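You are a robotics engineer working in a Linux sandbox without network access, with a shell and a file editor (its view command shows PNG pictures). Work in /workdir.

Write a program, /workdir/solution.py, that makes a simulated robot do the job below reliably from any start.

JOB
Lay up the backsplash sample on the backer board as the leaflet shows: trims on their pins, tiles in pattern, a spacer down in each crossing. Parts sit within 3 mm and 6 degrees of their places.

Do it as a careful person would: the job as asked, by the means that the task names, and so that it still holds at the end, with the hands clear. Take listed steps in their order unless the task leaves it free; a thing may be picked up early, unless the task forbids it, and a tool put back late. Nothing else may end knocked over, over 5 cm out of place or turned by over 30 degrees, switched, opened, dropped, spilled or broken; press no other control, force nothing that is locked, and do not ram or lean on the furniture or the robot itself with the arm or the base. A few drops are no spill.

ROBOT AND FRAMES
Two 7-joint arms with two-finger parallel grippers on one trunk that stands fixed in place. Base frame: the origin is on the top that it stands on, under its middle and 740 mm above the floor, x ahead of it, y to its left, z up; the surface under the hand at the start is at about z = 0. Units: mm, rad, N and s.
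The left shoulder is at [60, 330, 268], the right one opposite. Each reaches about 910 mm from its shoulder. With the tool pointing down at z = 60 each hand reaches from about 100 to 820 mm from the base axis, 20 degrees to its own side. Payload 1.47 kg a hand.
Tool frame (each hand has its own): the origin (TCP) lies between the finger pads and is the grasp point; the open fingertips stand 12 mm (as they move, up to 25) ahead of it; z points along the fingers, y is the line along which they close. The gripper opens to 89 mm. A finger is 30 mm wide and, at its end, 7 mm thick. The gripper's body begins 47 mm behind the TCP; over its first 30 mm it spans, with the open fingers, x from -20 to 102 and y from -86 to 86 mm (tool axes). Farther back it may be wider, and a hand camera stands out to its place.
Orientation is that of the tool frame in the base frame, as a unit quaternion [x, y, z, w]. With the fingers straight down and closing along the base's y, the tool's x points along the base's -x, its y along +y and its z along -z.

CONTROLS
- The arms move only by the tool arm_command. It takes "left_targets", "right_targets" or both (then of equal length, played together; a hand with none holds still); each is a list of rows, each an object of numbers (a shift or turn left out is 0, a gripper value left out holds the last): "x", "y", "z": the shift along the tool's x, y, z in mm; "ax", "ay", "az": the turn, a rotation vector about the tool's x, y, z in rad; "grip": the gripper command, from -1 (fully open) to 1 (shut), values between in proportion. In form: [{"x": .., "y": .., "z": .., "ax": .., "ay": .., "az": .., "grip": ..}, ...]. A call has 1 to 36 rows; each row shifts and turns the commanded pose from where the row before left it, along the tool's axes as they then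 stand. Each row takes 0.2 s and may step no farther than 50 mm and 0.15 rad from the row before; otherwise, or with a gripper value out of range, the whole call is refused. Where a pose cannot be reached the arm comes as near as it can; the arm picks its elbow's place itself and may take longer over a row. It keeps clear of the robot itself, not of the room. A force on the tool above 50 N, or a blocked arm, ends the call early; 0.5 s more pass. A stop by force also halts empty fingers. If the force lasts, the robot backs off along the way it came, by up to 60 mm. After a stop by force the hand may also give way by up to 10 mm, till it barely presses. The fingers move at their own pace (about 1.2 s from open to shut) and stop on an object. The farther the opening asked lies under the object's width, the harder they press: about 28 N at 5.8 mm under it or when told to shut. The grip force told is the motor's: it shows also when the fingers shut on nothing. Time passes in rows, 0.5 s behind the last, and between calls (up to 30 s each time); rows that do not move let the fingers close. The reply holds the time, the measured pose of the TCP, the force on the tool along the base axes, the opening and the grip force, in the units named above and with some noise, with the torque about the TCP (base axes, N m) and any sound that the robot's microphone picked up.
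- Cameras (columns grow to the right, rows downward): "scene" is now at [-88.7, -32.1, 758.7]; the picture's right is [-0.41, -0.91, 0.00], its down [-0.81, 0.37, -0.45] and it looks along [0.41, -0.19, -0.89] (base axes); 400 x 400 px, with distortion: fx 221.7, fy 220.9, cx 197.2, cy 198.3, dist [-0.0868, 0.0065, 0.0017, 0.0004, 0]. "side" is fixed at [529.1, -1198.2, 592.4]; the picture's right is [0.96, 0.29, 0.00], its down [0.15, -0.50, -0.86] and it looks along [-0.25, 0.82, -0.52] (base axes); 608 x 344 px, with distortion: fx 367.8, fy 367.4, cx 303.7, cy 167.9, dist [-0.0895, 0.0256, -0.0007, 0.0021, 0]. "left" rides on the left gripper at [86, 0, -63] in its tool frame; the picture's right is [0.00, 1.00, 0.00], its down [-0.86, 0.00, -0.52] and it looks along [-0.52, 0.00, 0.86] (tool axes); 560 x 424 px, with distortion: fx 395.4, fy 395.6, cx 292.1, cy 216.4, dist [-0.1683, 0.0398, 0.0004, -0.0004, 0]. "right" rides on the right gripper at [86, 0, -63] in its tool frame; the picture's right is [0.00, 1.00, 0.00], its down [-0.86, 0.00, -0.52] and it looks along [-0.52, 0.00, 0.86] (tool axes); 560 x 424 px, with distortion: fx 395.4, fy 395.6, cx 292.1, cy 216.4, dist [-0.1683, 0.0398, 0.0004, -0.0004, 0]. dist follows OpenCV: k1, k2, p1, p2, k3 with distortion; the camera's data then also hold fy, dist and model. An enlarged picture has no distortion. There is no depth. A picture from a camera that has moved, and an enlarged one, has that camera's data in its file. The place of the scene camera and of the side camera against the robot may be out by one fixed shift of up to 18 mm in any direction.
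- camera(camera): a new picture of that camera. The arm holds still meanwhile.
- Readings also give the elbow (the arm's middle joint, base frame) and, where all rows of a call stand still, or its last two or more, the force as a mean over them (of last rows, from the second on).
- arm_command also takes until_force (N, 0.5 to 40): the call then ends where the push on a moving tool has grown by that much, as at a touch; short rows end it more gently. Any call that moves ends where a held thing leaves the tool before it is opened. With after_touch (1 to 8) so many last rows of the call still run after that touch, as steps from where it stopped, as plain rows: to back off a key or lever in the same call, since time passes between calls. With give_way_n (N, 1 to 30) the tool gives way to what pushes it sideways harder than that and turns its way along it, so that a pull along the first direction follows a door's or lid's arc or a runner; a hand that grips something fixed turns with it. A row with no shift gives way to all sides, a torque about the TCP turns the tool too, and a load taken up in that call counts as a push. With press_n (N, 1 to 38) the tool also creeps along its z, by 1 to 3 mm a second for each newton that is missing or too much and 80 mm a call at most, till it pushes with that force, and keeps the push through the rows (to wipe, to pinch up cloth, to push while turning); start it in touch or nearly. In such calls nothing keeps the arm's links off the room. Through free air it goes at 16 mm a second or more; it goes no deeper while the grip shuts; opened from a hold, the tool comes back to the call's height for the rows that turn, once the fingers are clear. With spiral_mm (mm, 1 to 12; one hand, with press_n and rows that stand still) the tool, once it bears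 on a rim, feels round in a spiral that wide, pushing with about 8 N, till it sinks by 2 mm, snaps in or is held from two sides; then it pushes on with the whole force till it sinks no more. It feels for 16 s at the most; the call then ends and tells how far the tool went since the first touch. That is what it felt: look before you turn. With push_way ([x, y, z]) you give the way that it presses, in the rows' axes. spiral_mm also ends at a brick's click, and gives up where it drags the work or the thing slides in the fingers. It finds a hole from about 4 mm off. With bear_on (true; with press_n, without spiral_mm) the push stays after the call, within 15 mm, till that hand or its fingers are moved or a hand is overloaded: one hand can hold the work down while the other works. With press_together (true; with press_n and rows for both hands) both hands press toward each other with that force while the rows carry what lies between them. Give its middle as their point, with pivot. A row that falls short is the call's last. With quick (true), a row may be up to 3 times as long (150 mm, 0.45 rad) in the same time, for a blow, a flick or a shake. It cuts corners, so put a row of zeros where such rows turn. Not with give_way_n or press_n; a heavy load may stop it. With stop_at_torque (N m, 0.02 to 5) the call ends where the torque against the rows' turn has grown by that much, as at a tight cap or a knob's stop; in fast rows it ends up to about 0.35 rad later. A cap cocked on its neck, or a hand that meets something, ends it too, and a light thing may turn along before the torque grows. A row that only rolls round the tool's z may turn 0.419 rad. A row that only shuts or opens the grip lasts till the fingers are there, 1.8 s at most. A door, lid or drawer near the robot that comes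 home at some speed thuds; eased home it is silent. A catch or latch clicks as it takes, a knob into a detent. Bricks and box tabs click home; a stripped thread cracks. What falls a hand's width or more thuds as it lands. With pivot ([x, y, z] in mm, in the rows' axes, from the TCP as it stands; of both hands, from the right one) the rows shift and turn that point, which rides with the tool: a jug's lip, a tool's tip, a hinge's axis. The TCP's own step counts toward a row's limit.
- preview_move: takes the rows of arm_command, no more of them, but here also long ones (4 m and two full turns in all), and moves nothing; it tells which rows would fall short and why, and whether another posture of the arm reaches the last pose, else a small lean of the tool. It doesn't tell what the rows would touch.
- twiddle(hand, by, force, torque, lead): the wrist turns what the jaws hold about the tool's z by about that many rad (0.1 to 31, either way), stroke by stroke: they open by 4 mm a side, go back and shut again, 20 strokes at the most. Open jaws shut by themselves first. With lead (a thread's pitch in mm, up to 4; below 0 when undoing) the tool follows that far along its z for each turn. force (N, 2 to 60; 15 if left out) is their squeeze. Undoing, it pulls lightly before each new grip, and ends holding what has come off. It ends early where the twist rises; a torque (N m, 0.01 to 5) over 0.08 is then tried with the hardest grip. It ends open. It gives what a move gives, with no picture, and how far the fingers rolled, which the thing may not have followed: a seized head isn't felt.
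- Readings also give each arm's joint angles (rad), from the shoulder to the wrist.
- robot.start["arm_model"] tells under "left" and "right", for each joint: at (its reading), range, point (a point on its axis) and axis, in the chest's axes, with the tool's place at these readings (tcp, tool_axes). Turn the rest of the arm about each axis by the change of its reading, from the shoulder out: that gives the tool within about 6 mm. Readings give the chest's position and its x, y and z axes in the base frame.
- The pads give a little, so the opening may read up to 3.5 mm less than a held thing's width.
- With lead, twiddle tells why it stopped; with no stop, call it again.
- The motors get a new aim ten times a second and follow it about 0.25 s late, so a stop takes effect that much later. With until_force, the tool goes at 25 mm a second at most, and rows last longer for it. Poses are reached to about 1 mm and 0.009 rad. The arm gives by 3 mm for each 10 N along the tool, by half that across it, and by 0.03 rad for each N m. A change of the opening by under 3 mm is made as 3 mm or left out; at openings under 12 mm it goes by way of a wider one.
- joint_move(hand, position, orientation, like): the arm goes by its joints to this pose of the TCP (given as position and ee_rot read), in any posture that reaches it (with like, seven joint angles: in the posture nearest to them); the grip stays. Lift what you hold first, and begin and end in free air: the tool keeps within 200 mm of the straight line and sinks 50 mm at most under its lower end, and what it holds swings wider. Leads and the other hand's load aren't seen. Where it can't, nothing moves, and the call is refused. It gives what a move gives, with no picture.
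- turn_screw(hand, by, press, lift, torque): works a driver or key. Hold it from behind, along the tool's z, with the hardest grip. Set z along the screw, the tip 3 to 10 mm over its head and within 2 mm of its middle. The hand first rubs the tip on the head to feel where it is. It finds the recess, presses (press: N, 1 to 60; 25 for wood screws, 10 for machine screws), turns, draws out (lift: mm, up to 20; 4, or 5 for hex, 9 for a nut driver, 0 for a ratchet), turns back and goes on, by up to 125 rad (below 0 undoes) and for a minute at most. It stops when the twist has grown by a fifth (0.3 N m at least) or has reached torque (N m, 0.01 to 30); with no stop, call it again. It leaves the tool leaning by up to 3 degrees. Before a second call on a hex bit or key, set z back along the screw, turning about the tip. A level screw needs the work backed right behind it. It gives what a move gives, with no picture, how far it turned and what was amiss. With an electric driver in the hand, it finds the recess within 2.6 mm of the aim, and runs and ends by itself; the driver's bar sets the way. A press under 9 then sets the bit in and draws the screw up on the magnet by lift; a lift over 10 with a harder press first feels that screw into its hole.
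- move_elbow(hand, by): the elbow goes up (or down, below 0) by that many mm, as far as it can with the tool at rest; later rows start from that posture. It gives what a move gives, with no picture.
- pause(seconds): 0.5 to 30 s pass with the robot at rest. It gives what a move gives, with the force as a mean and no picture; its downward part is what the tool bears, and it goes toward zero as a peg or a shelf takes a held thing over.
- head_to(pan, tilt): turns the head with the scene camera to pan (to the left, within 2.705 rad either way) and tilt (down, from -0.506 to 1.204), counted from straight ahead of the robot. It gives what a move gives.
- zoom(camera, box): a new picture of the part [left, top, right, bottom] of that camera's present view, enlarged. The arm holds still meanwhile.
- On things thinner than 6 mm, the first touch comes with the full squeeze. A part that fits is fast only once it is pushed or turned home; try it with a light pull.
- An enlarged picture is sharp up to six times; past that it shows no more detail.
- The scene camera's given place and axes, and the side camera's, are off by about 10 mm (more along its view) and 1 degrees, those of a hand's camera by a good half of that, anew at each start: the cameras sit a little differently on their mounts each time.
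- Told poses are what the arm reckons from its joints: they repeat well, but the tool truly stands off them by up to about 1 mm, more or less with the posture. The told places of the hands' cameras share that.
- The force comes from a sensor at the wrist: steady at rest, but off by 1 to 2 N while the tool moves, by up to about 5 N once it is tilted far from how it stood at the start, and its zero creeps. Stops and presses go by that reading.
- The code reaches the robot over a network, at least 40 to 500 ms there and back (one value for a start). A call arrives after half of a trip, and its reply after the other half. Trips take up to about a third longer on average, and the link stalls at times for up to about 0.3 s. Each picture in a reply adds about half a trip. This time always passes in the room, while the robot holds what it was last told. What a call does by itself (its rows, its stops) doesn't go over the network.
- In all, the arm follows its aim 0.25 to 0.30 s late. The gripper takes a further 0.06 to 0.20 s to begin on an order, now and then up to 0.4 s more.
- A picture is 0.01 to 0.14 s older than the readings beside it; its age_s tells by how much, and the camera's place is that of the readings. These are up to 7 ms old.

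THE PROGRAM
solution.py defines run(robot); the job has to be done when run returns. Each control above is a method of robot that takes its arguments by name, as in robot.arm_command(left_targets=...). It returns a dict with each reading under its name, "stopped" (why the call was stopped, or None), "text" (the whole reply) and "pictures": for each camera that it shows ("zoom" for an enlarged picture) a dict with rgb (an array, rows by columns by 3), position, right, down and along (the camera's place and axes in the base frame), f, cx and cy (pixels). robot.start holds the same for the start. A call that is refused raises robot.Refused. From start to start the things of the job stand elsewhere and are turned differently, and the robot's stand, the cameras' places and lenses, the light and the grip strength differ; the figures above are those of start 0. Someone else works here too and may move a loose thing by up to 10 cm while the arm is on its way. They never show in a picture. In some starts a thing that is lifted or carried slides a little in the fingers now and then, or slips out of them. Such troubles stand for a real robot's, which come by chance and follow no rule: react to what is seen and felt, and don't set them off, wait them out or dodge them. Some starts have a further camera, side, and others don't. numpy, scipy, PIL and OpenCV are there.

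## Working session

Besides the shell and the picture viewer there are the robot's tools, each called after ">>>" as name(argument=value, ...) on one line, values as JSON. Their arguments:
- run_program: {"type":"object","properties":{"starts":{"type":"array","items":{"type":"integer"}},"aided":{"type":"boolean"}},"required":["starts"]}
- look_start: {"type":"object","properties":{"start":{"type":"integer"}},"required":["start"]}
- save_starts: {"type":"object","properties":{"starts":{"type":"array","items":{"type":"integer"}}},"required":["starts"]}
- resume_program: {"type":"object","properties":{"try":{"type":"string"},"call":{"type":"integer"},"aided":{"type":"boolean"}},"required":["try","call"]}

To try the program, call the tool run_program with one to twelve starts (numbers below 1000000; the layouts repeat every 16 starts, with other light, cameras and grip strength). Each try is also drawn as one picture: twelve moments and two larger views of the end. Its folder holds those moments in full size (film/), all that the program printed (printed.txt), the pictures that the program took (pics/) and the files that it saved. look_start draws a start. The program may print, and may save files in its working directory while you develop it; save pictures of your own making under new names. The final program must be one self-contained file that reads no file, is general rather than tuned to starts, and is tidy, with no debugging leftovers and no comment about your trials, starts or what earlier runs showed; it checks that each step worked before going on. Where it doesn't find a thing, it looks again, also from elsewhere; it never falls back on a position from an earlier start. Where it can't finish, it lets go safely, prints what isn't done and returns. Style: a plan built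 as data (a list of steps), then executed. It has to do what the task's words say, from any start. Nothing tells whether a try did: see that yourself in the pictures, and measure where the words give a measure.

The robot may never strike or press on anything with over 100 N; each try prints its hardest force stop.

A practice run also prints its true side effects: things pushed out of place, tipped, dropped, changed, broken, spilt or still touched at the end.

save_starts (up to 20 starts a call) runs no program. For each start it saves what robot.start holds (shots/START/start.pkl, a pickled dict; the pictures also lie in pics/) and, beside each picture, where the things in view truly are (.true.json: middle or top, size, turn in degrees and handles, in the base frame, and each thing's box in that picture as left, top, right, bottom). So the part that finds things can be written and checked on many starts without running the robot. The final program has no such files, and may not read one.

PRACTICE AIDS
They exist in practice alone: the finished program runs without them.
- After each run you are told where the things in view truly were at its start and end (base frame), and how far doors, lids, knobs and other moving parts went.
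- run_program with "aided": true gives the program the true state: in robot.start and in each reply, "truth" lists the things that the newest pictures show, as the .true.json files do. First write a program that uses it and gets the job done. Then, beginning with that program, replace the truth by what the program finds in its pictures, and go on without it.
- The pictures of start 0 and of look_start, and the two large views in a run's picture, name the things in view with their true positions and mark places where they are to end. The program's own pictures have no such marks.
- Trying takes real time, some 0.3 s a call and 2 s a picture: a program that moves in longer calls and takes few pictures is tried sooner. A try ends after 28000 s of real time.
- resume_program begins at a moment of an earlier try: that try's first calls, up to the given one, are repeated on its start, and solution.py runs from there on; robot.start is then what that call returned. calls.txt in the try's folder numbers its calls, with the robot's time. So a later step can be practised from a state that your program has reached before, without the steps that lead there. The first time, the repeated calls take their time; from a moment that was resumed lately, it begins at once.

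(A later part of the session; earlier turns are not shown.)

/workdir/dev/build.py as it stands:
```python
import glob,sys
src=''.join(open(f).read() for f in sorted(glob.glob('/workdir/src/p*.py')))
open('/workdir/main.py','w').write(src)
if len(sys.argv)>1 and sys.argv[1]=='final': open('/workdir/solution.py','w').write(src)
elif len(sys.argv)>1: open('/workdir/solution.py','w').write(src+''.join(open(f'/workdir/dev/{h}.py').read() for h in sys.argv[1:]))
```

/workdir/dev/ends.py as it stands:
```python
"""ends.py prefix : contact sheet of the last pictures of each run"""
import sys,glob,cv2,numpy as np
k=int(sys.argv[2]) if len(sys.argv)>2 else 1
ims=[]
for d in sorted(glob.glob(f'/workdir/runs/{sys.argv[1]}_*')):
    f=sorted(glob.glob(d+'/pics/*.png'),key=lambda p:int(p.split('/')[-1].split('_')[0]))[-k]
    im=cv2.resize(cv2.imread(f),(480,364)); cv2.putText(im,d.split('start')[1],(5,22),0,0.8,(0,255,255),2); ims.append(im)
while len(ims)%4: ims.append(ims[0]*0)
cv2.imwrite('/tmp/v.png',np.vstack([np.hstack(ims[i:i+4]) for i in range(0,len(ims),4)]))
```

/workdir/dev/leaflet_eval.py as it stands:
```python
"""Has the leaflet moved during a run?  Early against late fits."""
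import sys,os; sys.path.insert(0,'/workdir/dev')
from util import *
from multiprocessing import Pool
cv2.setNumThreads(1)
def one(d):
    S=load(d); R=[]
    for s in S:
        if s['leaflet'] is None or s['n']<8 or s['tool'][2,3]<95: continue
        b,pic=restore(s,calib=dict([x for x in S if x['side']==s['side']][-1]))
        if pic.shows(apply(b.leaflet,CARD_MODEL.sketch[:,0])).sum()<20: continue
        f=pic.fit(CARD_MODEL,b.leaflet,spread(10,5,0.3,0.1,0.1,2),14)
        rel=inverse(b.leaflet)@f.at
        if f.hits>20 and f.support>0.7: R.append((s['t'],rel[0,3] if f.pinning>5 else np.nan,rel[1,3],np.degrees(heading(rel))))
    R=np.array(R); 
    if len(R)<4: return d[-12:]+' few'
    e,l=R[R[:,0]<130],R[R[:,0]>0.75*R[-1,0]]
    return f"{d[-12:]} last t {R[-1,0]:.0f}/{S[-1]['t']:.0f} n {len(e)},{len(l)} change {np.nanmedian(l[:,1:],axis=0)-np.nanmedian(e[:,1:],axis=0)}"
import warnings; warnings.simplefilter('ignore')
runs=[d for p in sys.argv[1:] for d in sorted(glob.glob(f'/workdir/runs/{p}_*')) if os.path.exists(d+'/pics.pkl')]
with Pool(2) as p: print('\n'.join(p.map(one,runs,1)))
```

```bash
cd /workdir && for r in runs/043_*; do echo == $r; grep -a "INJECT\|SETBACK\|MOVED\|RIGHTED\|pick_up\|FAILED\|REFUSED\|Traceback\|drag " $r/log.txt | sed 's/ TRUE.*//; s/ \[cpu.*//' | cut -c1-150; done
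```

```text
== runs/043_start615
[ 142.6 c65] pick_up spacer (188.9,-157.4,0.0 y47.9) hold (0.0,0.0,37.6 y0.0) w 14.1
[ 174.9 c81] pick_up spacer (118.2,-550.0,0.0 y-87.2) hold (0.0,0.0,37.1 y90.0) w 14.1
[ 176.1 c82] INJECT knock
[ 192.2 c93] INJECT corner (-26.7,-51.0,-0.1 y138.8)
[ 199.7 c97] pick_up fallen spacer (99.0,-548.8,0.0 y-176.0) hold (0.0,0.0,27.4 y180.0) w 22.0
[ 230.2 c113] pick_up fallen spacer (458.5,-360.7,0.0 y49.0) hold (0.0,0.0,26.7 y180.0) w 22.0
[ 244.6 c118] MOVED as fallen spacer
[ 265.9 c131] pick_up fallen spacer (360.7,-621.8,0.0 y-87.2) hold (21.6,0.0,29.2 y0.0 tilt0.0,16.0) w 13.7
[ 277.2 c136] MOVED as spacer
[ 282.3 c141] RIGHTED
[ 293.6 c150] pick_up spacer (361.1,-616.7,0.0 y-80.6) hold (0.0,0.0,37.1 y-0.0) w 14.1
[ 322.2 c166] pick_up spacer (119.0,-551.1,0.0 y-88.0) hold (-0.0,0.0,37.4 y90.0) w 14.1
[ 323.5 c167] INJECT knock
[ 338.3 c178] INJECT corner (-272.1,3.8,-0.2 y147.6)
[ 345.8 c182] pick_up fallen spacer (109.3,-551.8,0.0 y-175.1) hold (0.0,0.0,27.2 y180.0) w 21.7
[ 379.7 c198] pick_up fallen spacer (512.1,-114.3,0.0 y56.4) hold (0.0,0.0,26.4 y180.0) w 22.0
[ 394.0 c203] MOVED as fallen spacer
[ 425.7 c219] pick_up fallen spacer (460.1,-58.2,0.0 y-89.7) hold (21.6,0.0,29.0 y0.0 tilt0.0,16.0) w 13.7
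[ 435.7 c224] MOVED as spacer
[ 440.8 c229] RIGHTED
== runs/043_start629
[  95.3 c55] pick_up spacer (195.7,-59.3,0.0 y76.4) hold (-0.0,0.0,37.7 y90.0) w 14.1
[  96.2 c56] INJECT knock
[ 109.7 c68] INJECT corner (-280.5,6.2,-0.0 y37.1)
[ 115.6 c72] pick_up fallen spacer (208.7,-62.4,0.0 y-16.8) hold (0.0,-0.0,27.2 y180.0) w 22.0
[ 145.7 c88] pick_up fallen spacer (687.2,-226.9,0.0 y-142.4) hold (-5.6,0.0,28.8 y180.0 tilt0.0,12.6) w 22.0
[ 163.7 c95] MOVED as fallen spacer
[ 188.8 c111] pick_up fallen spacer (625.1,165.4,0.0 y2.8) hold (21.6,0.0,28.6 y0.0 tilt0.0,16.0) w 13.7
[ 202.1 c117] SETBACK the left hand did not get where it was sent
[ 212.8 c127] pick_up spacer (626.0,162.2,0.0 y87.8) hold (0.0,0.0,36.9 y-45.0) w 14.1
[ 213.9 c128] INJECT knock
[ 228.2 c139] INJECT corner (161.7,-25.9,-0.1 y127.7)
[ 234.3 c143] pick_up fallen spacer (612.1,150.7,0.0 y-138.7) hold (-5.6,0.0,28.6 y180.0 tilt0.0,12.6) w 22.0
[ 262.2 c159] pick_up fallen spacer (240.3,-195.3,0.0 y-48.1) hold (-5.6,-0.0,28.8 y180.0 tilt0.0,12.6) w 21.7
[ 275.8 c164] MOVED as fallen spacer
[ 294.3 c175] SETBACK a fallen spacer lies otherwise than it seemed
[ 310.5 c184] pick_up fallen spacer (184.4,-78.9,0.0 y-178.5) hold (21.6,-0.0,28.9 y-0.0 tilt-0.0,16.0) w 13.7
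[ 323.2 c189] MOVED as spacer
[ 327.7 c194] RIGHTED
== runs/043_start633
[ 110.5 c67] pick_up spacer (406.5,-704.5,0.0 y-17.0) hold (0.0,0.0,37.5 y0.0) w 14.0
[ 111.8 c68] INJECT knock
[ 128.0 c80] INJECT corner (-275.4,34.4,-0.0 y109.2)
[ 134.4 c84] pick_up fallen spacer (389.2,-692.0,0.0 y173.6) hold (5.6,0.0,29.4 y0.0 tilt-0.0,12.6) w 21.8
[ 164.0 c100] pick_up fallen spacer (555.1,-9.5,0.0 y22.8) hold (5.6,-0.0,28.6 y0.0 tilt0.0,12.6) w 21.4
[ 176.4 c105] MOVED as fallen spacer
[ 203.0 c122] pick_up fallen spacer (321.6,-60.1,0.0 y-90.0) hold (21.6,-0.0,28.8 y-0.0 tilt-0.0,16.0) w 14.0
[ 211.6 c127] MOVED as spacer
[ 217.0 c132] RIGHTED
[ 225.6 c141] pick_up spacer (320.3,-54.2,0.0 y-130.4) hold (0.0,-0.0,37.2 y0.0) w 14.0
[ 226.7 c142] INJECT knock
[ 254.0 c160] INJECT corner (-47.2,-24.7,-0.0 y-8.4)
[ 261.0 c164] pick_up fallen spacer (325.6,-42.8,0.0 y50.1) hold (5.6,0.0,29.4 y-0.0 tilt0.0,12.6) w 21.8
[ 275.4 c173] SETBACK a fallen spacer lies otherwise than it seemed
[ 281.8 c178] drag fallen spacer [-14.98 -25.99] (495.8,-235.8,51.6 y-97.1)
[ 288.5 c183] SETBACK the fallen spacer is not where it was
[ 299.9 c192] pick_up fallen spacer (484.0,-235.3,0.0 y-99.6) hold (0.0,0.0,26.3 y-0.0) w 21.4
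[ 311.2 c197] MOVED as fallen spacer
[ 320.3 c206] pick_up fallen spacer (318.5,-59.9,0.0 y-90.5) hold (21.6,-0.0,29.0 y0.0 tilt0.0,16.0) w 13.7
[ 329.2 c211] MOVED as spacer
[ 334.1 c216] RIGHTED
== runs/043_start635
[ 117.5 c66] pick_up spacer (196.2,12.9,0.0 y57.9) hold (0.0,-0.0,37.3 y90.0) w 14.0
[ 118.6 c67] INJECT knock
[ 134.0 c79] INJECT corner (96.1,-25.1,-0.0 y-120.8)
[ 140.2 c83] pick_up fallen spacer (208.8,6.1,0.0 y-32.0) hold (-0.0,0.0,27.0 y0.0) w 21.8
[ 158.2 c93] SETBACK a fallen spacer lies otherwise than it seemed
[ 173.5 c99] drag fallen spacer [ 31.92 -31.72] (486.1,-379.2,51.6 y-169.3)
[ 181.4 c104] SETBACK the fallen spacer is not where it was
[ 199.6 c114] pick_up fallen spacer (475.4,-391.8,0.0 y139.8) hold (0.0,-0.0,26.4 y-0.0) w 21.4
[ 212.2 c119] MOVED as fallen spacer
[ 221.1 c128] pick_up fallen spacer (434.4,-533.9,0.0 y-43.1) hold (21.6,-0.0,28.5 y-0.0 tilt-0.0,16.0) w 14.0
[ 231.5 c133] MOVED as spacer
[ 236.4 c138] RIGHTED
[ 244.6 c147] pick_up spacer (435.0,-535.7,0.0 y-7.6) hold (0.0,0.0,38.5 y0.0) w 14.0
[ 268.0 c162] pick_up spacer (297.1,-59.2,0.0 y-87.3) hold (0.0,0.0,37.3 y90.0) w 14.0
[ 269.0 c163] INJECT knock
[ 280.9 c174] INJECT corner (114.6,-59.1,-0.0 y65.9)
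[ 286.9 c178] pick_up fallen spacer (284.2,-58.2,0.0 y-173.6) hold (0.0,0.0,26.8 y180.0) w 21.8
[ 313.0 c195] pick_up fallen spacer (449.1,-403.4,0.0 y-23.3) hold (-0.0,0.0,27.3 y180.0) w 21.8
[ 322.9 c200] MOVED as fallen spacer
[ 338.2 c211] pick_up fallen spacer (435.9,-534.8,0.0 y-43.2) hold (21.6,-0.0,29.0 y0.0 tilt-0.0,16.0) w 13.7
[ 349.6 c216] MOVED as spacer
[ 353.5 c221] RIGHTED
== runs/043_start636
[ 124.5 c70] pick_up spacer (528.5,128.9,0.0 y72.6) hold (0.0,-0.0,37.2 y-0.0) w 13.9
[ 152.8 c86] pick_up spacer (307.0,-442.5,0.0 y-89.8) hold (0.0,0.0,37.6 y135.0) w 13.9
[ 154.1 c87] INJECT knock
[ 166.8 c98] INJECT corner (-181.5,-55.0,-0.0 y64.3)
[ 173.1 c102] pick_up fallen spacer (302.0,-444.1,0.0 y-137.5) hold (0.0,0.0,26.8 y180.0) w 21.8
[ 199.6 c118] pick_up fallen spacer (459.1,-4.9,0.0 y-32.0) hold (0.0,0.0,26.8 y180.0) w 21.8
[ 209.9 c123] MOVED as fallen spacer
[ 223.6 c133] pick_up fallen spacer (396.7,157.6,0.0 y-91.3) hold (21.6,0.0,29.2 y0.0 tilt0.0,16.0) w 13.9
[ 235.6 c138] MOVED as spacer
[ 239.7 c143] RIGHTED
[ 248.2 c152] pick_up spacer (389.6,156.8,0.0 y5.5) hold (0.0,-0.0,37.2 y-0.0) w 13.9
[ 249.2 c153] INJECT knock
[ 261.6 c164] INJECT corner (102.2,-55.1,0.0 y-38.4)
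[ 268.0 c168] pick_up fallen spacer (374.4,155.0,0.0 y-171.5) hold (0.0,0.0,26.8 y180.0) w 22.1
[ 293.7 c184] pick_up fallen spacer (456.3,-291.5,0.0 y-127.1) hold (-0.0,0.0,26.6 y180.0) w 22.1
[ 304.5 c189] MOVED as fallen spacer
[ 317.6 c199] pick_up fallen spacer (348.1,-445.1,0.0 y-91.5) hold (21.6,0.0,28.7 y-0.0 tilt-0.0,16.0) w 13.9
[ 326.1 c204] MOVED as spacer
[ 330.4 c209] RIGHTED
== runs/043_start650
[ 198.4 c118] pick_up spacer (389.2,-192.6,0.0 y15.0) hold (0.0,0.0,38.5 y-0.0) w 14.0
[ 218.9 c132] pick_up spacer (247.5,-122.5,0.0 y-95.9) hold (0.0,0.0,37.0 y0.0) w 14.0
[ 219.9 c133] INJECT knock
[ 232.6 c144] INJECT corner (-69.0,-26.9,0.0 y57.7)
[ 239.2 c148] pick_up fallen spacer (246.9,-123.7,0.0 y105.6) hold (0.0,0.0,26.2 y180.0) w 22.5
[ 271.7 c168] pick_up fallen spacer (486.6,181.0,0.0 y-32.0) hold (-5.6,-0.0,28.7 y0.0 tilt0.0,-12.6) w 22.0
[ 287.4 c174] MOVED as fallen spacer
[ 301.8 c185] pick_up fallen spacer (550.8,408.5,0.0 y-5.8) hold (21.6,0.0,28.6 y0.0 tilt-0.0,16.0) w 13.5
[ 317.9 c191] MOVED as spacer
[ 329.7 c200] RIGHTED
[ 340.7 c209] pick_up spacer (510.5,469.3,0.0 y80.6) hold (-0.0,0.0,37.1 y180.0) w 14.0
[ 368.1 c225] pick_up spacer (251.5,-123.2,0.0 y-84.1) hold (0.0,0.0,37.3 y-0.0) w 14.0
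[ 369.2 c226] INJECT knock
[ 386.3 c238] INJECT corner (-127.8,-38.8,0.0 y-78.4)
[ 393.0 c242] pick_up fallen spacer (252.8,-106.5,0.0 y100.3) hold (-0.0,0.0,27.1 y0.0) w 22.0
[ 419.0 c258] pick_up fallen spacer (473.6,243.4,0.0 y-161.7) hold (0.0,0.0,26.6 y-0.0) w 21.5
[ 431.0 c263] MOVED as fallen spacer
[ 441.7 c273] pick_up fallen spacer (518.5,448.8,0.0 y-49.8) hold (21.6,0.0,28.8 y0.0 tilt0.0,16.0) w 13.5
[ 450.2 c278] MOVED as spacer
[ 455.1 c283] RIGHTED
```

```bash
cd /workdir && python3 dev/build.py hook job
```

```text
(no output)
```

>>> run_program(starts=[672,682,679,674,676,677,683,686,673,698])

```text
start 672: the program ran to its end; ended at 942 s after 678 calls; force stops 0; side effects: none; picture: runs/044_start672/film.png
truly, at the start (base frame, mm): backer board middle [301.0, -274.0, 11.0], turned -91.0 degrees; edge trim middle [466.0, -729.0, 6.0], turned 75.0 degrees; edge trim middle [390.0, -641.0, 6.0], turned -98.0 degrees; wall tile middle [197.0, -677.0, 5.0], turned 45.0 degrees; wall tile middle [565.0, 188.0, 5.0], turned 39.0 degrees; wall tile middle [299.0, 120.0, 5.0], turned -84.0 degrees; wall tile middle [505.0, 5.0, 5.0], turned -139.0 degrees; wall tile middle [297.0, -14.0, 5.0], turned -99.0 degrees; wall tile middle [383.0, 140.0, 5.0], turned -82.0 degrees; liner tile middle [409.0, -542.0, 5.0], turned -86.0 degrees; liner tile middle [59.0, -472.0, 5.0], turned 44.0 degrees; liner tile middle [299.0, -547.0, 5.0], turned 150.0 degrees; wall tile middle [152.0, 182.0, 5.0], turned 108.0 degrees; wall tile middle [386.0, -1.0, 5.0], turned -106.0 degrees; wall tile middle [116.0, -33.0, 5.0], turned 180.0 degrees; cross spacer middle [115.0, -120.0, 14.0], turned 1.0 degrees
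truly, at the end (base frame, mm): backer board middle [301.0, -274.0, 11.0], turned -91.0 degrees; edge trim middle [300.0, -444.0, 19.0], turned 89.0 degrees; edge trim middle [308.0, -105.0, 19.0], turned -91.0 degrees; wall tile middle [229.0, -381.0, 17.0], turned 89.0 degrees; wall tile middle [379.0, -276.0, 17.0], turned 89.0 degrees; wall tile middle [285.0, -274.0, 17.0], turned -91.0 degrees; wall tile middle [283.0, -383.0, 17.0], turned -91.0 degrees; wall tile middle [233.0, -163.0, 17.0], turned -91.0 degrees; wall tile middle [288.0, -164.0, 17.0], turned -91.0 degrees; liner tile middle [335.0, -167.0, 17.0], turned -91.0 degrees; liner tile middle [332.0, -275.0, 17.0], turned 88.0 degrees; liner tile middle [330.0, -383.0, 17.0], turned -91.0 degrees; wall tile middle [375.0, -384.0, 17.0], turned -91.0 degrees; wall tile middle [232.0, -273.0, 17.0], turned -91.0 degrees; wall tile middle [381.0, -167.0, 17.0], turned 90.0 degrees; cross spacer middle [312.0, -329.0, 27.0], turned 0.0 degrees
The sample is laid up.
941.6 154 cpu 44 setbacks 1

start 682: the program ran to its end; ended at 1362 s after 760 calls; force stops 0; side effects: none; picture: runs/044_start682/film.png
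truly, at the start (base frame, mm): backer board middle [317.0, 118.0, 11.0], turned -95.0 degrees; edge trim middle [432.0, -388.0, 6.0], turned -77.0 degrees; edge trim middle [221.0, -343.0, 6.0], turned 89.0 degrees; wall tile middle [128.0, -54.0, 5.0], turned -90.0 degrees; wall tile middle [482.0, 552.0, 5.0], turned -93.0 degrees; wall tile middle [27.0, 456.0, 5.0], turned 164.0 degrees; wall tile middle [455.0, 383.0, 5.0], turned -92.0 degrees; wall tile middle [213.0, 392.0, 5.0], turned -108.0 degrees; wall tile middle [405.0, 529.0, 5.0], turned -87.0 degrees; liner tile middle [468.0, -170.0, 5.0], turned 93.0 degrees; liner tile middle [173.0, -212.0, 5.0], turned -39.0 degrees; liner tile middle [312.0, -160.0, 5.0], turned -90.0 degrees; wall tile middle [215.0, 554.0, 5.0], turned 179.0 degrees; wall tile middle [334.0, 392.0, 5.0], turned -75.0 degrees; wall tile middle [82.0, 184.0, 5.0], turned 131.0 degrees; cross spacer middle [599.0, 384.0, 14.0], turned 24.0 degrees
truly, at the end (base frame, mm): backer board middle [317.0, 118.0, 11.0], turned -95.0 degrees; edge trim middle [336.0, 286.0, 19.0], turned -95.0 degrees; edge trim middle [306.0, -51.0, 19.0], turned 85.0 degrees; wall tile middle [257.0, 231.0, 17.0], turned -95.0 degrees; wall tile middle [394.0, 111.0, 17.0], turned -95.0 degrees; wall tile middle [384.0, 4.0, 17.0], turned -96.0 degrees; wall tile middle [311.0, 227.0, 17.0], turned -95.0 degrees; wall tile middle [403.0, 219.0, 17.0], turned -95.0 degrees; wall tile middle [292.0, 11.0, 17.0], turned -95.0 degrees; liner tile middle [339.0, 7.0, 17.0], turned 85.0 degrees; liner tile middle [348.0, 115.0, 17.0], turned -95.0 degrees; liner tile middle [357.0, 223.0, 17.0], turned -95.0 degrees; wall tile middle [238.0,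 16.0, 17.0], turned -95.0 degrees; wall tile middle [247.0, 124.0, 17.0], turned -95.0 degrees; wall tile middle [302.0, 119.0, 17.0], turned 85.0 degrees; cross spacer middle [372.0, 167.0, 27.0], turned -5.0 degrees
The sample is laid up.
1361.5 172 cpu 103 setbacks 2

start 679: the program ran to its end; ended at 1003 s after 746 calls; force stops 0; side effects: none; picture: runs/044_start679/film.png
truly, at the start (base frame, mm): backer board middle [280.0, -385.0, 11.0], turned -88.0 degrees; edge trim middle [190.0, -825.0, 6.0], turned 113.0 degrees; edge trim middle [8.0, -577.0, 6.0], turned 150.0 degrees; wall tile middle [258.0, -707.0, 5.0], turned 177.0 degrees; wall tile middle [465.0, 52.0, 5.0], turned 92.0 degrees; wall tile middle [290.0, 24.0, 5.0], turned -80.0 degrees; wall tile middle [453.0, -160.0, 5.0], turned -94.0 degrees; wall tile middle [579.0, -68.0, 5.0], turned -164.0 degrees; wall tile middle [366.0, 20.0, 5.0], turned -93.0 degrees; liner tile middle [442.0, -572.0, 5.0], turned -91.0 degrees; liner tile middle [486.0, -787.0, 5.0], turned 3.0 degrees; liner tile middle [399.0, -863.0, 5.0], turned -163.0 degrees; wall tile middle [129.0, 62.0, 5.0], turned 10.0 degrees; wall tile middle [333.0, -115.0, 5.0], turned -92.0 degrees; wall tile middle [62.0, -173.0, 5.0], turned 176.0 degrees; cross spacer middle [444.0, -309.0, 14.0], turned 142.0 degrees
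truly, at the end (base frame, mm): backer board middle [280.0, -385.0, 11.0], turned -88.0 degrees; edge trim middle [278.0, -216.0, 19.0], turned 92.0 degrees; edge trim middle [289.0, -555.0, 19.0], turned 92.0 degrees; wall tile middle [214.0, -495.0, 17.0], turned 92.0 degrees; wall tile middle [357.0, -383.0, 17.0], turned 92.0 degrees; wall tile middle [207.0, -279.0, 17.0], turned -88.0 degrees; wall tile middle [261.0, -277.0, 17.0], turned -88.0 degrees; wall tile middle [265.0, -386.0, 17.0], turned -88.0 degrees; wall tile middle [267.0, -494.0, 17.0], turned -88.0 degrees; liner tile middle [307.0, -276.0, 17.0], turned -88.0 degrees; liner tile middle [314.0, -492.0, 17.0], turned 92.0 degrees; liner tile middle [311.0, -384.0, 17.0], turned -88.0 degrees; wall tile middle [353.0, -274.0, 17.0], turned -88.0 degrees; wall tile middle [209.0, -387.0, 17.0], turned -88.0 degrees; wall tile middle [361.0, -490.0, 17.0], turned 92.0 degrees; cross spacer middle [239.0, -440.0, 27.0], turned -179.0 degrees
The sample is laid up.
1002.6 172 cpu 55 setbacks 1

start 674: the program ran to its end; ended at 1080 s after 710 calls; force stops 0; side effects: none; picture: runs/044_start674/film.png
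truly, at the start (base frame, mm): backer board middle [307.0, -209.0, 11.0], turned -91.0 degrees; edge trim middle [340.0, -569.0, 6.0], turned -89.0 degrees; edge trim middle [269.0, -608.0, 6.0], turned 90.0 degrees; wall tile middle [245.0, -479.0, 5.0], turned -120.0 degrees; wall tile middle [448.0, 200.0, 5.0], turned -88.0 degrees; wall tile middle [298.0, 203.0, 5.0], turned -100.0 degrees; wall tile middle [563.0, 295.0, 5.0], turned 73.0 degrees; wall tile middle [279.0, 91.0, 5.0], turned 7.0 degrees; wall tile middle [375.0, 217.0, 5.0], turned -88.0 degrees; liner tile middle [462.0, -505.0, 5.0], turned 18.0 degrees; liner tile middle [355.0, -472.0, 5.0], turned -96.0 degrees; liner tile middle [107.0, -457.0, 5.0], turned -94.0 degrees; wall tile middle [191.0, 261.0, 5.0], turned -68.0 degrees; wall tile middle [412.0, 68.0, 5.0], turned -64.0 degrees; wall tile middle [140.0, -22.0, 5.0], turned 89.0 degrees; cross spacer middle [472.0, -41.0, 14.0], turned -98.0 degrees
truly, at the end (base frame, mm): backer board middle [307.0, -209.0, 11.0], turned -91.0 degrees; edge trim middle [313.0, -40.0, 19.0], turned -91.0 degrees; edge trim middle [307.0, -378.0, 19.0], turned 89.0 degrees; wall tile middle [236.0, -316.0, 17.0], turned -91.0 degrees; wall tile middle [290.0, -317.0, 17.0], turned -91.0 degrees; wall tile middle [291.0, -209.0, 17.0], turned -90.0 degrees; wall tile middle [384.0, -210.0, 17.0], turned 89.0 degrees; wall tile middle [385.0, -101.0, 17.0], turned 89.0 degrees; wall tile middle [293.0, -100.0, 17.0], turned -90.0 degrees; liner tile middle [335.0, -318.0, 17.0], turned 89.0 degrees; liner tile middle [339.0, -101.0, 17.0], turned -91.0 degrees; liner tile middle [337.0, -209.0, 17.0], turned -91.0 degrees; wall tile middle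 [382.0, -319.0, 17.0], turned -91.0 degrees; wall tile middle [237.0, -208.0, 17.0], turned -91.0 degrees; wall tile middle [239.0, -99.0, 17.0], turned 89.0 degrees; cross spacer middle [265.0, -154.0, 27.0], turned -93.0 degrees
The sample is laid up.
1080.0 157 cpu 45 setbacks 0

start 676: the program ran to its end; ended at 943 s after 654 calls; force stops 0; side effects: none; picture: runs/044_start676/film.png
truly, at the start (base frame, mm): backer board middle [312.0, -290.0, 11.0], turned -90.0 degrees; edge trim middle [223.0, -714.0, 6.0], turned -93.0 degrees; edge trim middle [261.0, -773.0, 6.0], turned 100.0 degrees; wall tile middle [154.0, -538.0, 5.0], turned -19.0 degrees; wall tile middle [112.0, -5.0, 5.0], turned -66.0 degrees; wall tile middle [300.0, 180.0, 5.0], turned 83.0 degrees; wall tile middle [452.0, -27.0, 5.0], turned -99.0 degrees; wall tile middle [241.0, -19.0, 5.0], turned -110.0 degrees; wall tile middle [460.0, 181.0, 5.0], turned -143.0 degrees; liner tile middle [478.0, -621.0, 5.0], turned -68.0 degrees; liner tile middle [356.0, -581.0, 5.0], turned -89.0 degrees; liner tile middle [255.0, -585.0, 5.0], turned -101.0 degrees; wall tile middle [168.0, 135.0, 5.0], turned 55.0 degrees; wall tile middle [335.0, -2.0, 5.0], turned -91.0 degrees; wall tile middle [97.0, -158.0, 5.0], turned -39.0 degrees; cross spacer middle [537.0, 6.0, 14.0], turned 108.0 degrees
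truly, at the end (base frame, mm): backer board middle [312.0, -290.0, 11.0], turned -90.0 degrees; edge trim middle [315.0, -120.0, 19.0], turned -90.0 degrees; edge trim middle [315.0, -460.0, 19.0], turned 90.0 degrees; wall tile middle [243.0, -398.0, 17.0], turned -90.0 degrees; wall tile middle [297.0, -399.0, 17.0], turned -90.0 degrees; wall tile middle [297.0, -290.0, 17.0], turned 90.0 degrees; wall tile middle [296.0, -182.0, 17.0], turned -90.0 degrees; wall tile middle [242.0, -182.0, 17.0], turned -90.0 degrees; wall tile middle [389.0, -291.0, 17.0], turned -90.0 degrees; liner tile middle [342.0, -291.0, 17.0], turned -90.0 degrees; liner tile middle [343.0, -182.0, 17.0], turned -90.0 degrees; liner tile middle [342.0, -399.0, 17.0], turned -90.0 degrees; wall tile middle [389.0, -182.0, 17.0], turned 91.0 degrees; wall tile middle [243.0, -291.0, 17.0], turned -90.0 degrees; wall tile middle [388.0, -398.0, 17.0], turned -90.0 degrees; cross spacer middle [362.0, -237.0, 27.0], turned 91.0 degrees
The sample is laid up.
943.2 146 cpu 38 setbacks 0

start 677: the program ran to its end; ended at 970 s after 762 calls; force stops 0; side effects: none; picture: runs/044_start677/film.png
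truly, at the start (base frame, mm): backer board middle [422.0, -7.0, 11.0], turned -179.0 degrees; edge trim middle [38.0, -215.0, 6.0], turned -64.0 degrees; edge trim middle [-4.0, 173.0, 6.0], turned -34.0 degrees; wall tile middle [413.0, 208.0, 5.0], turned 32.0 degrees; wall tile middle [732.0, -273.0, 5.0], turned -169.0 degrees; wall tile middle [900.0, -227.0, 5.0], turned -79.0 degrees; wall tile middle [680.0, -159.0, 5.0], turned -177.0 degrees; wall tile middle [683.0, 36.0, 5.0], turned -86.0 degrees; wall tile middle [817.0, -91.0, 5.0], turned -135.0 degrees; liner tile middle [115.0, -2.0, 5.0], turned -174.0 degrees; liner tile middle [94.0, -81.0, 5.0], turned 164.0 degrees; liner tile middle [166.0, 134.0, 5.0], turned 180.0 degrees; wall tile middle [744.0, 234.0, 5.0], turned 151.0 degrees; wall tile middle [687.0, -71.0, 5.0], turned -165.0 degrees; wall tile middle [789.0, 85.0, 5.0], turned -10.0 degrees; cross spacer middle [589.0, -170.0, 14.0], turned -179.0 degrees
truly, at the end (base frame, mm): backer board middle [422.0, -7.0, 11.0], turned -179.0 degrees; edge trim middle [591.0, -7.0, 19.0], turned 1.0 degrees; edge trim middle [253.0, -13.0, 19.0], turned 1.0 degrees; wall tile middle [529.0, 64.0, 17.0], turned 1.0 degrees; wall tile middle [313.0, 6.0, 17.0], turned -179.0 degrees; wall tile middle [315.0, -86.0, 17.0], turned -179.0 degrees; wall tile middle [421.0, 62.0, 17.0], turned -179.0 degrees; wall tile middle [312.0, 60.0, 17.0], turned 1.0 degrees; wall tile middle [424.0, -84.0, 17.0], turned -179.0 degrees; liner tile middle [315.0, -40.0, 17.0], turned -179.0 degrees; liner tile middle [531.0, -36.0, 17.0], turned 1.0 degrees; liner tile middle [423.0, -38.0, 17.0], turned -179.0 degrees; wall tile middle [421.0,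 8.0, 17.0], turned -179.0 degrees; wall tile middle [530.0, 10.0, 17.0], turned -179.0 degrees; wall tile middle [532.0, -82.0, 17.0], turned -179.0 degrees; cross spacer middle [477.0, -56.0, 27.0], turned -178.0 degrees
The sample is laid up.
969.6 163 cpu 72 setbacks 1

start 683: the program ran to its end; ended at 1153 s after 695 calls; force stops 0; side effects: none; picture: runs/044_start683/film.png
truly, at the start (base frame, mm): backer board middle [301.0, -298.0, 11.0], turned -88.0 degrees; edge trim middle [298.0, -692.0, 6.0], turned -91.0 degrees; edge trim middle [287.0, -760.0, 6.0], turned 111.0 degrees; wall tile middle [145.0, -611.0, 5.0], turned 169.0 degrees; wall tile middle [447.0, 163.0, 5.0], turned -91.0 degrees; wall tile middle [296.0, 133.0, 5.0], turned -100.0 degrees; wall tile middle [455.0, -4.0, 5.0], turned -80.0 degrees; wall tile middle [611.0, 40.0, 5.0], turned 86.0 degrees; wall tile middle [377.0, 104.0, 5.0], turned -87.0 degrees; liner tile middle [342.0, -585.0, 5.0], turned -115.0 degrees; liner tile middle [502.0, -643.0, 5.0], turned -87.0 degrees; liner tile middle [125.0, -479.0, 5.0], turned -102.0 degrees; wall tile middle [88.0, 110.0, 5.0], turned -128.0 degrees; wall tile middle [376.0, -19.0, 5.0], turned -89.0 degrees; wall tile middle [101.0, -140.0, 5.0], turned -77.0 degrees; cross spacer middle [537.0, -9.0, 14.0], turned -97.0 degrees
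truly, at the end (base frame, mm): backer board middle [301.0, -298.0, 11.0], turned -87.0 degrees; edge trim middle [297.0, -128.0, 19.0], turned -87.0 degrees; edge trim middle [312.0, -467.0, 19.0], turned 92.0 degrees; wall tile middle [383.0, -402.0, 17.0], turned 92.0 degrees; wall tile middle [378.0, -293.0, 17.0], turned -88.0 degrees; wall tile middle [286.0, -298.0, 17.0], turned -87.0 degrees; wall tile middle [281.0, -190.0, 17.0], turned -87.0 degrees; wall tile middle [373.0, -186.0, 17.0], turned 93.0 degrees; wall tile middle [290.0, -407.0, 17.0], turned -87.0 degrees; liner tile middle [327.0, -188.0, 17.0], turned -88.0 degrees; liner tile middle [337.0, -404.0, 17.0], turned -88.0 degrees; liner tile middle [332.0, -296.0, 17.0], turned -87.0 degrees; wall tile middle [236.0, -409.0, 17.0], turned -87.0 degrees; wall tile middle [231.0, -301.0, 17.0], turned -88.0 degrees; wall tile middle [227.0, -192.0, 17.0], turned -87.0 degrees; cross spacer middle [353.0, -348.0, 27.0], turned -87.0 degrees
The sample is laid up.
1153.1 160 cpu 56 setbacks 1

start 686: the program ran to its end; ended at 1277 s after 704 calls; force stops 0; side effects: none; picture: runs/044_start686/film.png
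truly, at the start (base frame, mm): backer board middle [312.0, -190.0, 11.0], turned -90.0 degrees; edge trim middle [302.0, -585.0, 6.0], turned -89.0 degrees; edge trim middle [298.0, -665.0, 6.0], turned -89.0 degrees; wall tile middle [188.0, -452.0, 5.0], turned 104.0 degrees; wall tile middle [545.0, 212.0, 5.0], turned 116.0 degrees; wall tile middle [295.0, 237.0, 5.0], turned -89.0 degrees; wall tile middle [460.0, 82.0, 5.0], turned -100.0 degrees; wall tile middle [300.0, 49.0, 5.0], turned -178.0 degrees; wall tile middle [380.0, 252.0, 5.0], turned -72.0 degrees; liner tile middle [544.0, -540.0, 5.0], turned 85.0 degrees; liner tile middle [431.0, -448.0, 5.0], turned -84.0 degrees; liner tile middle [327.0, -487.0, 5.0], turned -113.0 degrees; wall tile middle [32.0, 143.0, 5.0], turned -165.0 degrees; wall tile middle [108.0, -123.0, 5.0], turned -94.0 degrees; wall tile middle [190.0, 138.0, 5.0], turned -163.0 degrees; cross spacer middle [479.0, -8.0, 14.0], turned -26.0 degrees
truly, at the end (base frame, mm): backer board middle [312.0, -190.0, 11.0], turned -90.0 degrees; edge trim middle [315.0, -20.0, 19.0], turned -90.0 degrees; edge trim middle [316.0, -359.0, 19.0], turned -90.0 degrees; wall tile middle [243.0, -298.0, 17.0], turned 90.0 degrees; wall tile middle [389.0, -190.0, 17.0], turned 90.0 degrees; wall tile middle [297.0, -190.0, 17.0], turned -90.0 degrees; wall tile middle [242.0, -189.0, 17.0], turned -90.0 degrees; wall tile middle [243.0, -81.0, 17.0], turned -90.0 degrees; wall tile middle [297.0, -82.0, 17.0], turned -90.0 degrees; liner tile middle [343.0, -190.0, 17.0], turned 90.0 degrees; liner tile middle [343.0, -82.0, 17.0], turned -90.0 degrees; liner tile middle [342.0, -298.0, 17.0], turned -90.0 degrees; wall tile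 middle [389.0, -299.0, 17.0], turned -90.0 degrees; wall tile middle [296.0, -299.0, 17.0], turned -90.0 degrees; wall tile middle [389.0, -82.0, 17.0], turned -90.0 degrees; cross spacer middle [270.0, -245.0, 27.0], turned -1.0 degrees
The sample is laid up.
1276.7 156 cpu 45 setbacks 0

start 673: the program ran to its end; ended at 1096 s after 759 calls; force stops 0; side effects: none; picture: runs/044_start673/film.png
truly, at the start (base frame, mm): backer board middle [312.0, -190.0, 11.0], turned -90.0 degrees; edge trim middle [309.0, -580.0, 6.0], turned -84.0 degrees; edge trim middle [320.0, -622.0, 6.0], turned -90.0 degrees; wall tile middle [70.0, -163.0, 5.0], turned -163.0 degrees; wall tile middle [506.0, 255.0, 5.0], turned 63.0 degrees; wall tile middle [165.0, 197.0, 5.0], turned 170.0 degrees; wall tile middle [539.0, 67.0, 5.0], turned 173.0 degrees; wall tile middle [179.0, 289.0, 5.0], turned -168.0 degrees; wall tile middle [327.0, 265.0, 5.0], turned -60.0 degrees; liner tile middle [424.0, -492.0, 5.0], turned 106.0 degrees; liner tile middle [358.0, -672.0, 5.0], turned -10.0 degrees; liner tile middle [235.0, -478.0, 5.0], turned 109.0 degrees; wall tile middle [152.0, 95.0, 5.0], turned 171.0 degrees; wall tile middle [290.0, 68.0, 5.0], turned -109.0 degrees; wall tile middle [144.0, -56.0, 5.0], turned -92.0 degrees; cross spacer middle [472.0, -61.0, 14.0], turned -164.0 degrees
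truly, at the end (base frame, mm): backer board middle [312.0, -190.0, 11.0], turned -90.0 degrees; edge trim middle [316.0, -360.0, 19.0], turned -90.0 degrees; edge trim middle [316.0, -20.0, 19.0], turned -90.0 degrees; wall tile middle [242.0, -299.0, 17.0], turned -90.0 degrees; wall tile middle [389.0, -190.0, 17.0], turned 90.0 degrees; wall tile middle [389.0, -82.0, 17.0], turned 90.0 degrees; wall tile middle [296.0, -299.0, 17.0], turned 90.0 degrees; wall tile middle [389.0, -299.0, 17.0], turned 90.0 degrees; wall tile middle [297.0, -82.0, 17.0], turned -90.0 degrees; liner tile middle [343.0, -82.0, 17.0], turned 90.0 degrees; liner tile middle [343.0, -298.0, 17.0], turned -90.0 degrees; liner tile middle [342.0, -190.0, 17.0], turned 90.0 degrees; wall tile middle [296.0, -190.0, 17.0], turned 90.0 degrees; wall tile middle [242.0, -191.0, 17.0], turned -90.0 degrees; wall tile middle [242.0, -81.0, 17.0], turned -90.0 degrees; cross spacer middle [269.0, -245.0, 27.0], turned 180.0 degrees
The sample is laid up.
1095.8 165 cpu 98 setbacks 1

start 698: the program ran to its end; ended at 1300 s after 749 calls; force stops 0; side effects: none; picture: runs/044_start698/film.png
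truly, at the start (base frame, mm): backer board middle [317.0, 118.0, 11.0], turned -95.0 degrees; edge trim middle [432.0, -388.0, 6.0], turned -77.0 degrees; edge trim middle [221.0, -343.0, 6.0], turned 89.0 degrees; wall tile middle [128.0, -54.0, 5.0], turned -90.0 degrees; wall tile middle [482.0, 552.0, 5.0], turned -93.0 degrees; wall tile middle [27.0, 456.0, 5.0], turned 164.0 degrees; wall tile middle [455.0, 383.0, 5.0], turned -92.0 degrees; wall tile middle [213.0, 392.0, 5.0], turned -108.0 degrees; wall tile middle [405.0, 529.0, 5.0], turned -87.0 degrees; liner tile middle [468.0, -170.0, 5.0], turned 93.0 degrees; liner tile middle [173.0, -212.0, 5.0], turned -39.0 degrees; liner tile middle [312.0, -160.0, 5.0], turned -90.0 degrees; wall tile middle [215.0, 554.0, 5.0], turned 179.0 degrees; wall tile middle [334.0, 392.0, 5.0], turned -75.0 degrees; wall tile middle [82.0, 184.0, 5.0], turned 131.0 degrees; cross spacer middle [599.0, 384.0, 14.0], turned 24.0 degrees
truly, at the end (base frame, mm): backer board middle [317.0, 118.0, 11.0], turned -95.0 degrees; edge trim middle [335.0, 286.0, 19.0], turned -95.0 degrees; edge trim middle [306.0, -51.0, 19.0], turned 85.0 degrees; wall tile middle [238.0, 16.0, 17.0], turned -95.0 degrees; wall tile middle [394.0, 111.0, 17.0], turned -95.0 degrees; wall tile middle [384.0, 3.0, 17.0], turned -95.0 degrees; wall tile middle [311.0, 227.0, 17.0], turned -95.0 degrees; wall tile middle [403.0, 219.0, 17.0], turned -95.0 degrees; wall tile middle [292.0, 11.0, 17.0], turned -95.0 degrees; liner tile middle [338.0, 7.0, 17.0], turned 85.0 degrees; liner tile middle [348.0, 115.0, 17.0], turned -95.0 degrees; liner tile middle [357.0, 223.0, 17.0], turned -95.0 degrees; wall tile middle [301.0, 119.0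, 17.0], turned -95.0 degrees; wall tile middle [248.0, 124.0, 17.0], turned -95.0 degrees; wall tile middle [258.0, 232.0, 17.0], turned 85.0 degrees; cross spacer middle [372.0, 168.0, 27.0], turned -5.0 degrees
The sample is laid up.
1299.3 164 cpu 95 setbacks 1
```

```bash
cd /workdir; export OMP_NUM_THREADS=1; dev/R 044 | cut -c1-170; python3 dev/bows.py 044 | head -20
```

```text
== runs/044_start672 1 drags
[ 363.2 c251] SETBACK the green tile is not where it was
0.23 0.22 0.54 0.76 0.33 0.92 0.52 0.44 0.86 0.92 0.98 0.90 0.73 0.74 1.43 0.98 0.91 0.60 1.21 0.68 
== runs/044_start673 6 drags
[ 516.9 c366] SETBACK the right hand did not get where it was sent
[ 772.1 c543] move_aside -> True [cpu 2.71]
0.89 0.68 0.84 0.38 0.60 0.87 0.34 0.23 0.56 0.80 0.51 0.77 0.93 0.76 0.47 0.38 1.19 0.51 2.21 0.48 
== runs/044_start674 2 drags
[ 701.7 c474] move_aside -> True [cpu 0.89]
0.58 0.50 0.90 0.57 0.57 0.92 0.67 0.83 0.49 0.36 0.69 0.58 0.41 0.57 0.26 0.83 0.29 0.25 0.37 0.67 
== runs/044_start676 2 drags
0.33 0.59 0.56 0.70 0.75 0.28 0.48 0.83 0.86 0.57 0.77 0.88 0.38 0.94 0.36 0.62 0.63 0.72 0.98 1.05 
== runs/044_start677 10 drags
[ 187.8 c102] SETBACK the trim is not where it was
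0.28 0.58 0.36 0.58 0.43 0.90 0.49 0.81 0.40 0.98 0.50 0.82 0.20 0.13 0.52 0.29 0.41 0.48 0.45 0.18 
== runs/044_start679 5 drags
[ 249.6 c151] SETBACK the right hand did not get where it was sent
0.88 0.44 0.31 0.09 0.98 0.64 0.76 0.49 0.61 0.84 0.46 0.88 1.10 0.39 0.60 0.23 0.53 0.66 0.65 0.75 
== runs/044_start682 4 drags
[ 369.8 c176] SETBACK the left hand did not get where it was sent
[ 639.6 c345] SETBACK the right hand did not get where it was sent
[ 972.1 c542] move_aside -> True [cpu 6.96]
0.92 0.92 0.11 0.99 0.78 0.16 0.49 0.62 0.57 0.51 0.35 0.68 0.47 0.60 0.47 0.78 0.21 0.59 0.36 1.05 
== runs/044_start683 2 drags
[ 470.9 c256] SETBACK the right hand did not get where it was sent
0.33 0.67 0.09 0.51 0.18 0.16 0.49 0.91 0.63 0.61 0.18 0.51 0.48 0.56 0.26 0.51 0.16 0.23 0.24 0.22 
== runs/044_start686 5 drags
[ 189.3 c78] travel FAILED left (627.1,399.5,315.0 y60.0) [-0.12  0.33  0.    1.36  0.    1.45  0.93] [cpu 0.01]
0.43 0.92 0.63 0.50 0.61 0.37 0.51 0.44 0.44 1.00 0.40 0.21 0.88 0.09 0.41 0.77 0.77 0.79 0.37 0.55 
== runs/044_start698 6 drags
[ 240.4 c100] move_aside -> True [cpu 7.94]
[ 495.5 c270] SETBACK the green tile is not where it was
[ 884.6 c504] move_aside -> True [cpu 2.48]
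0.16 0.74 0.96 0.83 0.41 0.41 0.33 0.37 0.53 0.64 0.29 0.78 0.92 0.47 0.43 1.10 0.92 0.90 0.30 0.84 
966 (array([710, 204,  47,   5,   0,   0,   0,   0,   0,   0]), array([   0,   50,  100,  150,  180,  200,  220,  250,  300,  400, 1000]))
```

```bash
cd /workdir && export OMP_NUM_THREADS=1; python3 dev/leaflet_eval.py 044; python3 dev/ends.py 044 3; cat /tmp/truth039.py | head -40
```

```text
044_start672 last t 765/936 n 4,1 change [-1.37 -0.82  0.24]
044_start673 last t 1090/1090 n 4,4 change [-2.59  3.17 -0.09]
044_start674 last t 1063/1071 n 3,7 change [-1.3  -1.92  0.11]
044_start676 last t 787/938 n 3,1 change [-2.01  0.84  0.18]
044_start677 last t 933/959 n 2,3 change [ 0.41 -0.79  0.01]
044_start679 last t 988/998 n 3,2 change [  nan -4.14 -0.57]
044_start682 last t 1348/1348 n 6,4 change [ nan 2.8  0.15]
044_start683 last t 1147/1147 n 4,5 change [  nan -3.12 -0.03]
044_start686 last t 1271/1271 n 2,4 change [ 0.48 -2.54  0.1 ]
044_start698 last t 1277/1290 n 4,1 change [  nan  3.06 -0.16]
import numpy as np
D={
600:((310,-278,-92),[(308,-447,-92),(319,-109,-92)],[(237,-384,-92),(387,-280,89),(295,-277,-92),(292,-385,-92),(384,-388,-92),(299,-169,88),(344,-170,-92),(338,-386,88),(341,-279,89),(390,-172,-92),(240,-275,-92),(244,-167,88)],(361,-225,88)),
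601:((312,-290,-90),[(315,-120,-90),(315,-460,90)],[(297,-291,-90),(389,-291,90),(242,-399,-90),(297,-181,-90),(389,-181,90),(296,-399,-90),(343,-182,-90),(343,-399,-90),(343,-291,-90),(389,-399,90),(242,-291,-90),(243,-183,-90)],(324,-345,-90)),
602:((317,118,-95),[(335,286,-95),(306,-51,85)],[(239,16,-95),(393,111,-95),(385,3,85),(311,228,-95),(403,219,-95),(292,11,-95),(338,7,85),(347,115,-95),(357,224,-95),(302,119,-95),(248,124,-95),(257,233,85)],(323,62,-5)),
603:((301,-298,-88),[(297,-129,-88),(312,-466,93)],[(383,-403,92),(378,-294,-87),(286,-298,-87),(281,-190,-87),(373,-186,93),(291,-407,-87),(327,-188,-87),(336,-404,-88),(332,-296,-88),(237,-410,-88),(232,-301,-87),(227,-192,-88)],(354,-349,-86)),
604:((312,-190,-90),[(316,-21,-90),(316,-360,90)],[(389,-82,-90),(388,-190,-90),(242,-299,-90),(296,-82,-90),(243,-82,-90),(297,-299,-90),(343,-298,-90),(342,-191,91),(342,-82,-90),(389,-299,90),(242,-191,-90),(297,-191,91)],(323,-137,91)),
605:((312,-290,-90),[(315,-120,-90),(315,-459,-90)],[(389,-399,-90),(297,-182,90),(388,-181,-90),(297,-397,90),(242,-182,-90),(390,-290,90),(343,-398,-90),(343,-182,-90),(342,-290,-90),(296,-289,-90),(243,-289,-90),(243,-398,-90)],(361,-236,90)),
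606:((312,-190,-90),[(315,-20,-90),(315,-359,-90)],[(242,-298,90),(389,-189,90),(297,-189,-90),(242,-190,-90),(242,-82,-90),(297,-81,-90),(343,-189,90),(342,-81,-90),(343,-298,-90),(389,-298,-90),(297,-298,-90),(389,-81,-90)],(269,-244,0)),
607:((311,-292,-89),[(316,-462,91),(312,-123,-90)],[(242,-401,91),(388,-292,91),(295,-293,-89),(294,-184,-89),(389,-400,-89),(297,-400,-89),(343,-400,91),(341,-184,-89),(342,-292,91),(387,-183,-89),(241,-293,-90),(241,-184,90)],(361,-346,179)),
608:((301,-274,-91),[(301,-444,89),(308,-105,-91)],[(230,-381,89),(378,-275,88),(285,-274,-91),(284,-382,-91),(234,-164,-91),(288,-165,-92),(335,-166,-91),(331,-275,88),(329,-384,89),(375,-385,-91),(231,-272,-91),(380,-167,89)],(313,-221,-2)),
609:((312,-190,-90),[(315,-20,-90),(315,-360,-90)],[(243,-299,-90),(388,-190,90),(389,-82,90),(297,-299,90),(388,-298,90),(297,-82,-90),(342,-82,90),(343,-299,-89),(342,-190,90),(297,-191,90),(242,-191,-90),(242,-82,-90)],(270,-245,180)),
610:((307,-209,-91),[(313,-40,-91),(308,-378,89)],[(236,-316,-91),(290,-317,-91),(292,-209,-90),(384,-210,89),(386,-101,89),(293,-100,-91),(336,-318,88),(339,-101,-91),(338,-209,-91),(382,-319,-91),(237,-208,-91),(239,-99,89)],(265,-154,-92)),
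611:((312,-190,-90),[(315,-21,90),(314,-359,90)],[(389,-298,90),(297,-298,90),(297,-191,-90),(389,-190,-90),(243,-81,-90),(297,-82,-90),(343,-82,-90),(343,-191,90),(343,-299,-90),(388,-81,-90),(243,-190,-90),(243,-298,-90)],(269,-245,179)),
}
T=np.array([(u,v) for u in(-108,0,108) for v in(-70,-16,30,76)],float);R=np.array([(-169,3),(169,3.)]);S=np.array([(u,v) for u in(-54,54) for v in(-43,11,49)],float)
for s,(b,tr,ti,sp) in D.items():
    a=np.radians(b[2]);M=np.array([[np.cos(a),np.sin(a)],[-np.sin(a),np.cos(a)]])
    def off(ps,N,per):
        p=np.array(ps,float);l=(p[:,:2]-b[:2])@M.T;d=np.linalg.norm(l[:,None]-N,axis=2)
        return round(d.min(1).max(),1),len(set(d.argmin(1))),np.abs((p[:,2]-b[2]+per/2)%per-per/2).max()
    print(s,'trims',off(tr,R,180),'tiles',off(ti,T,180),'spacer',off([sp],S,90))
```

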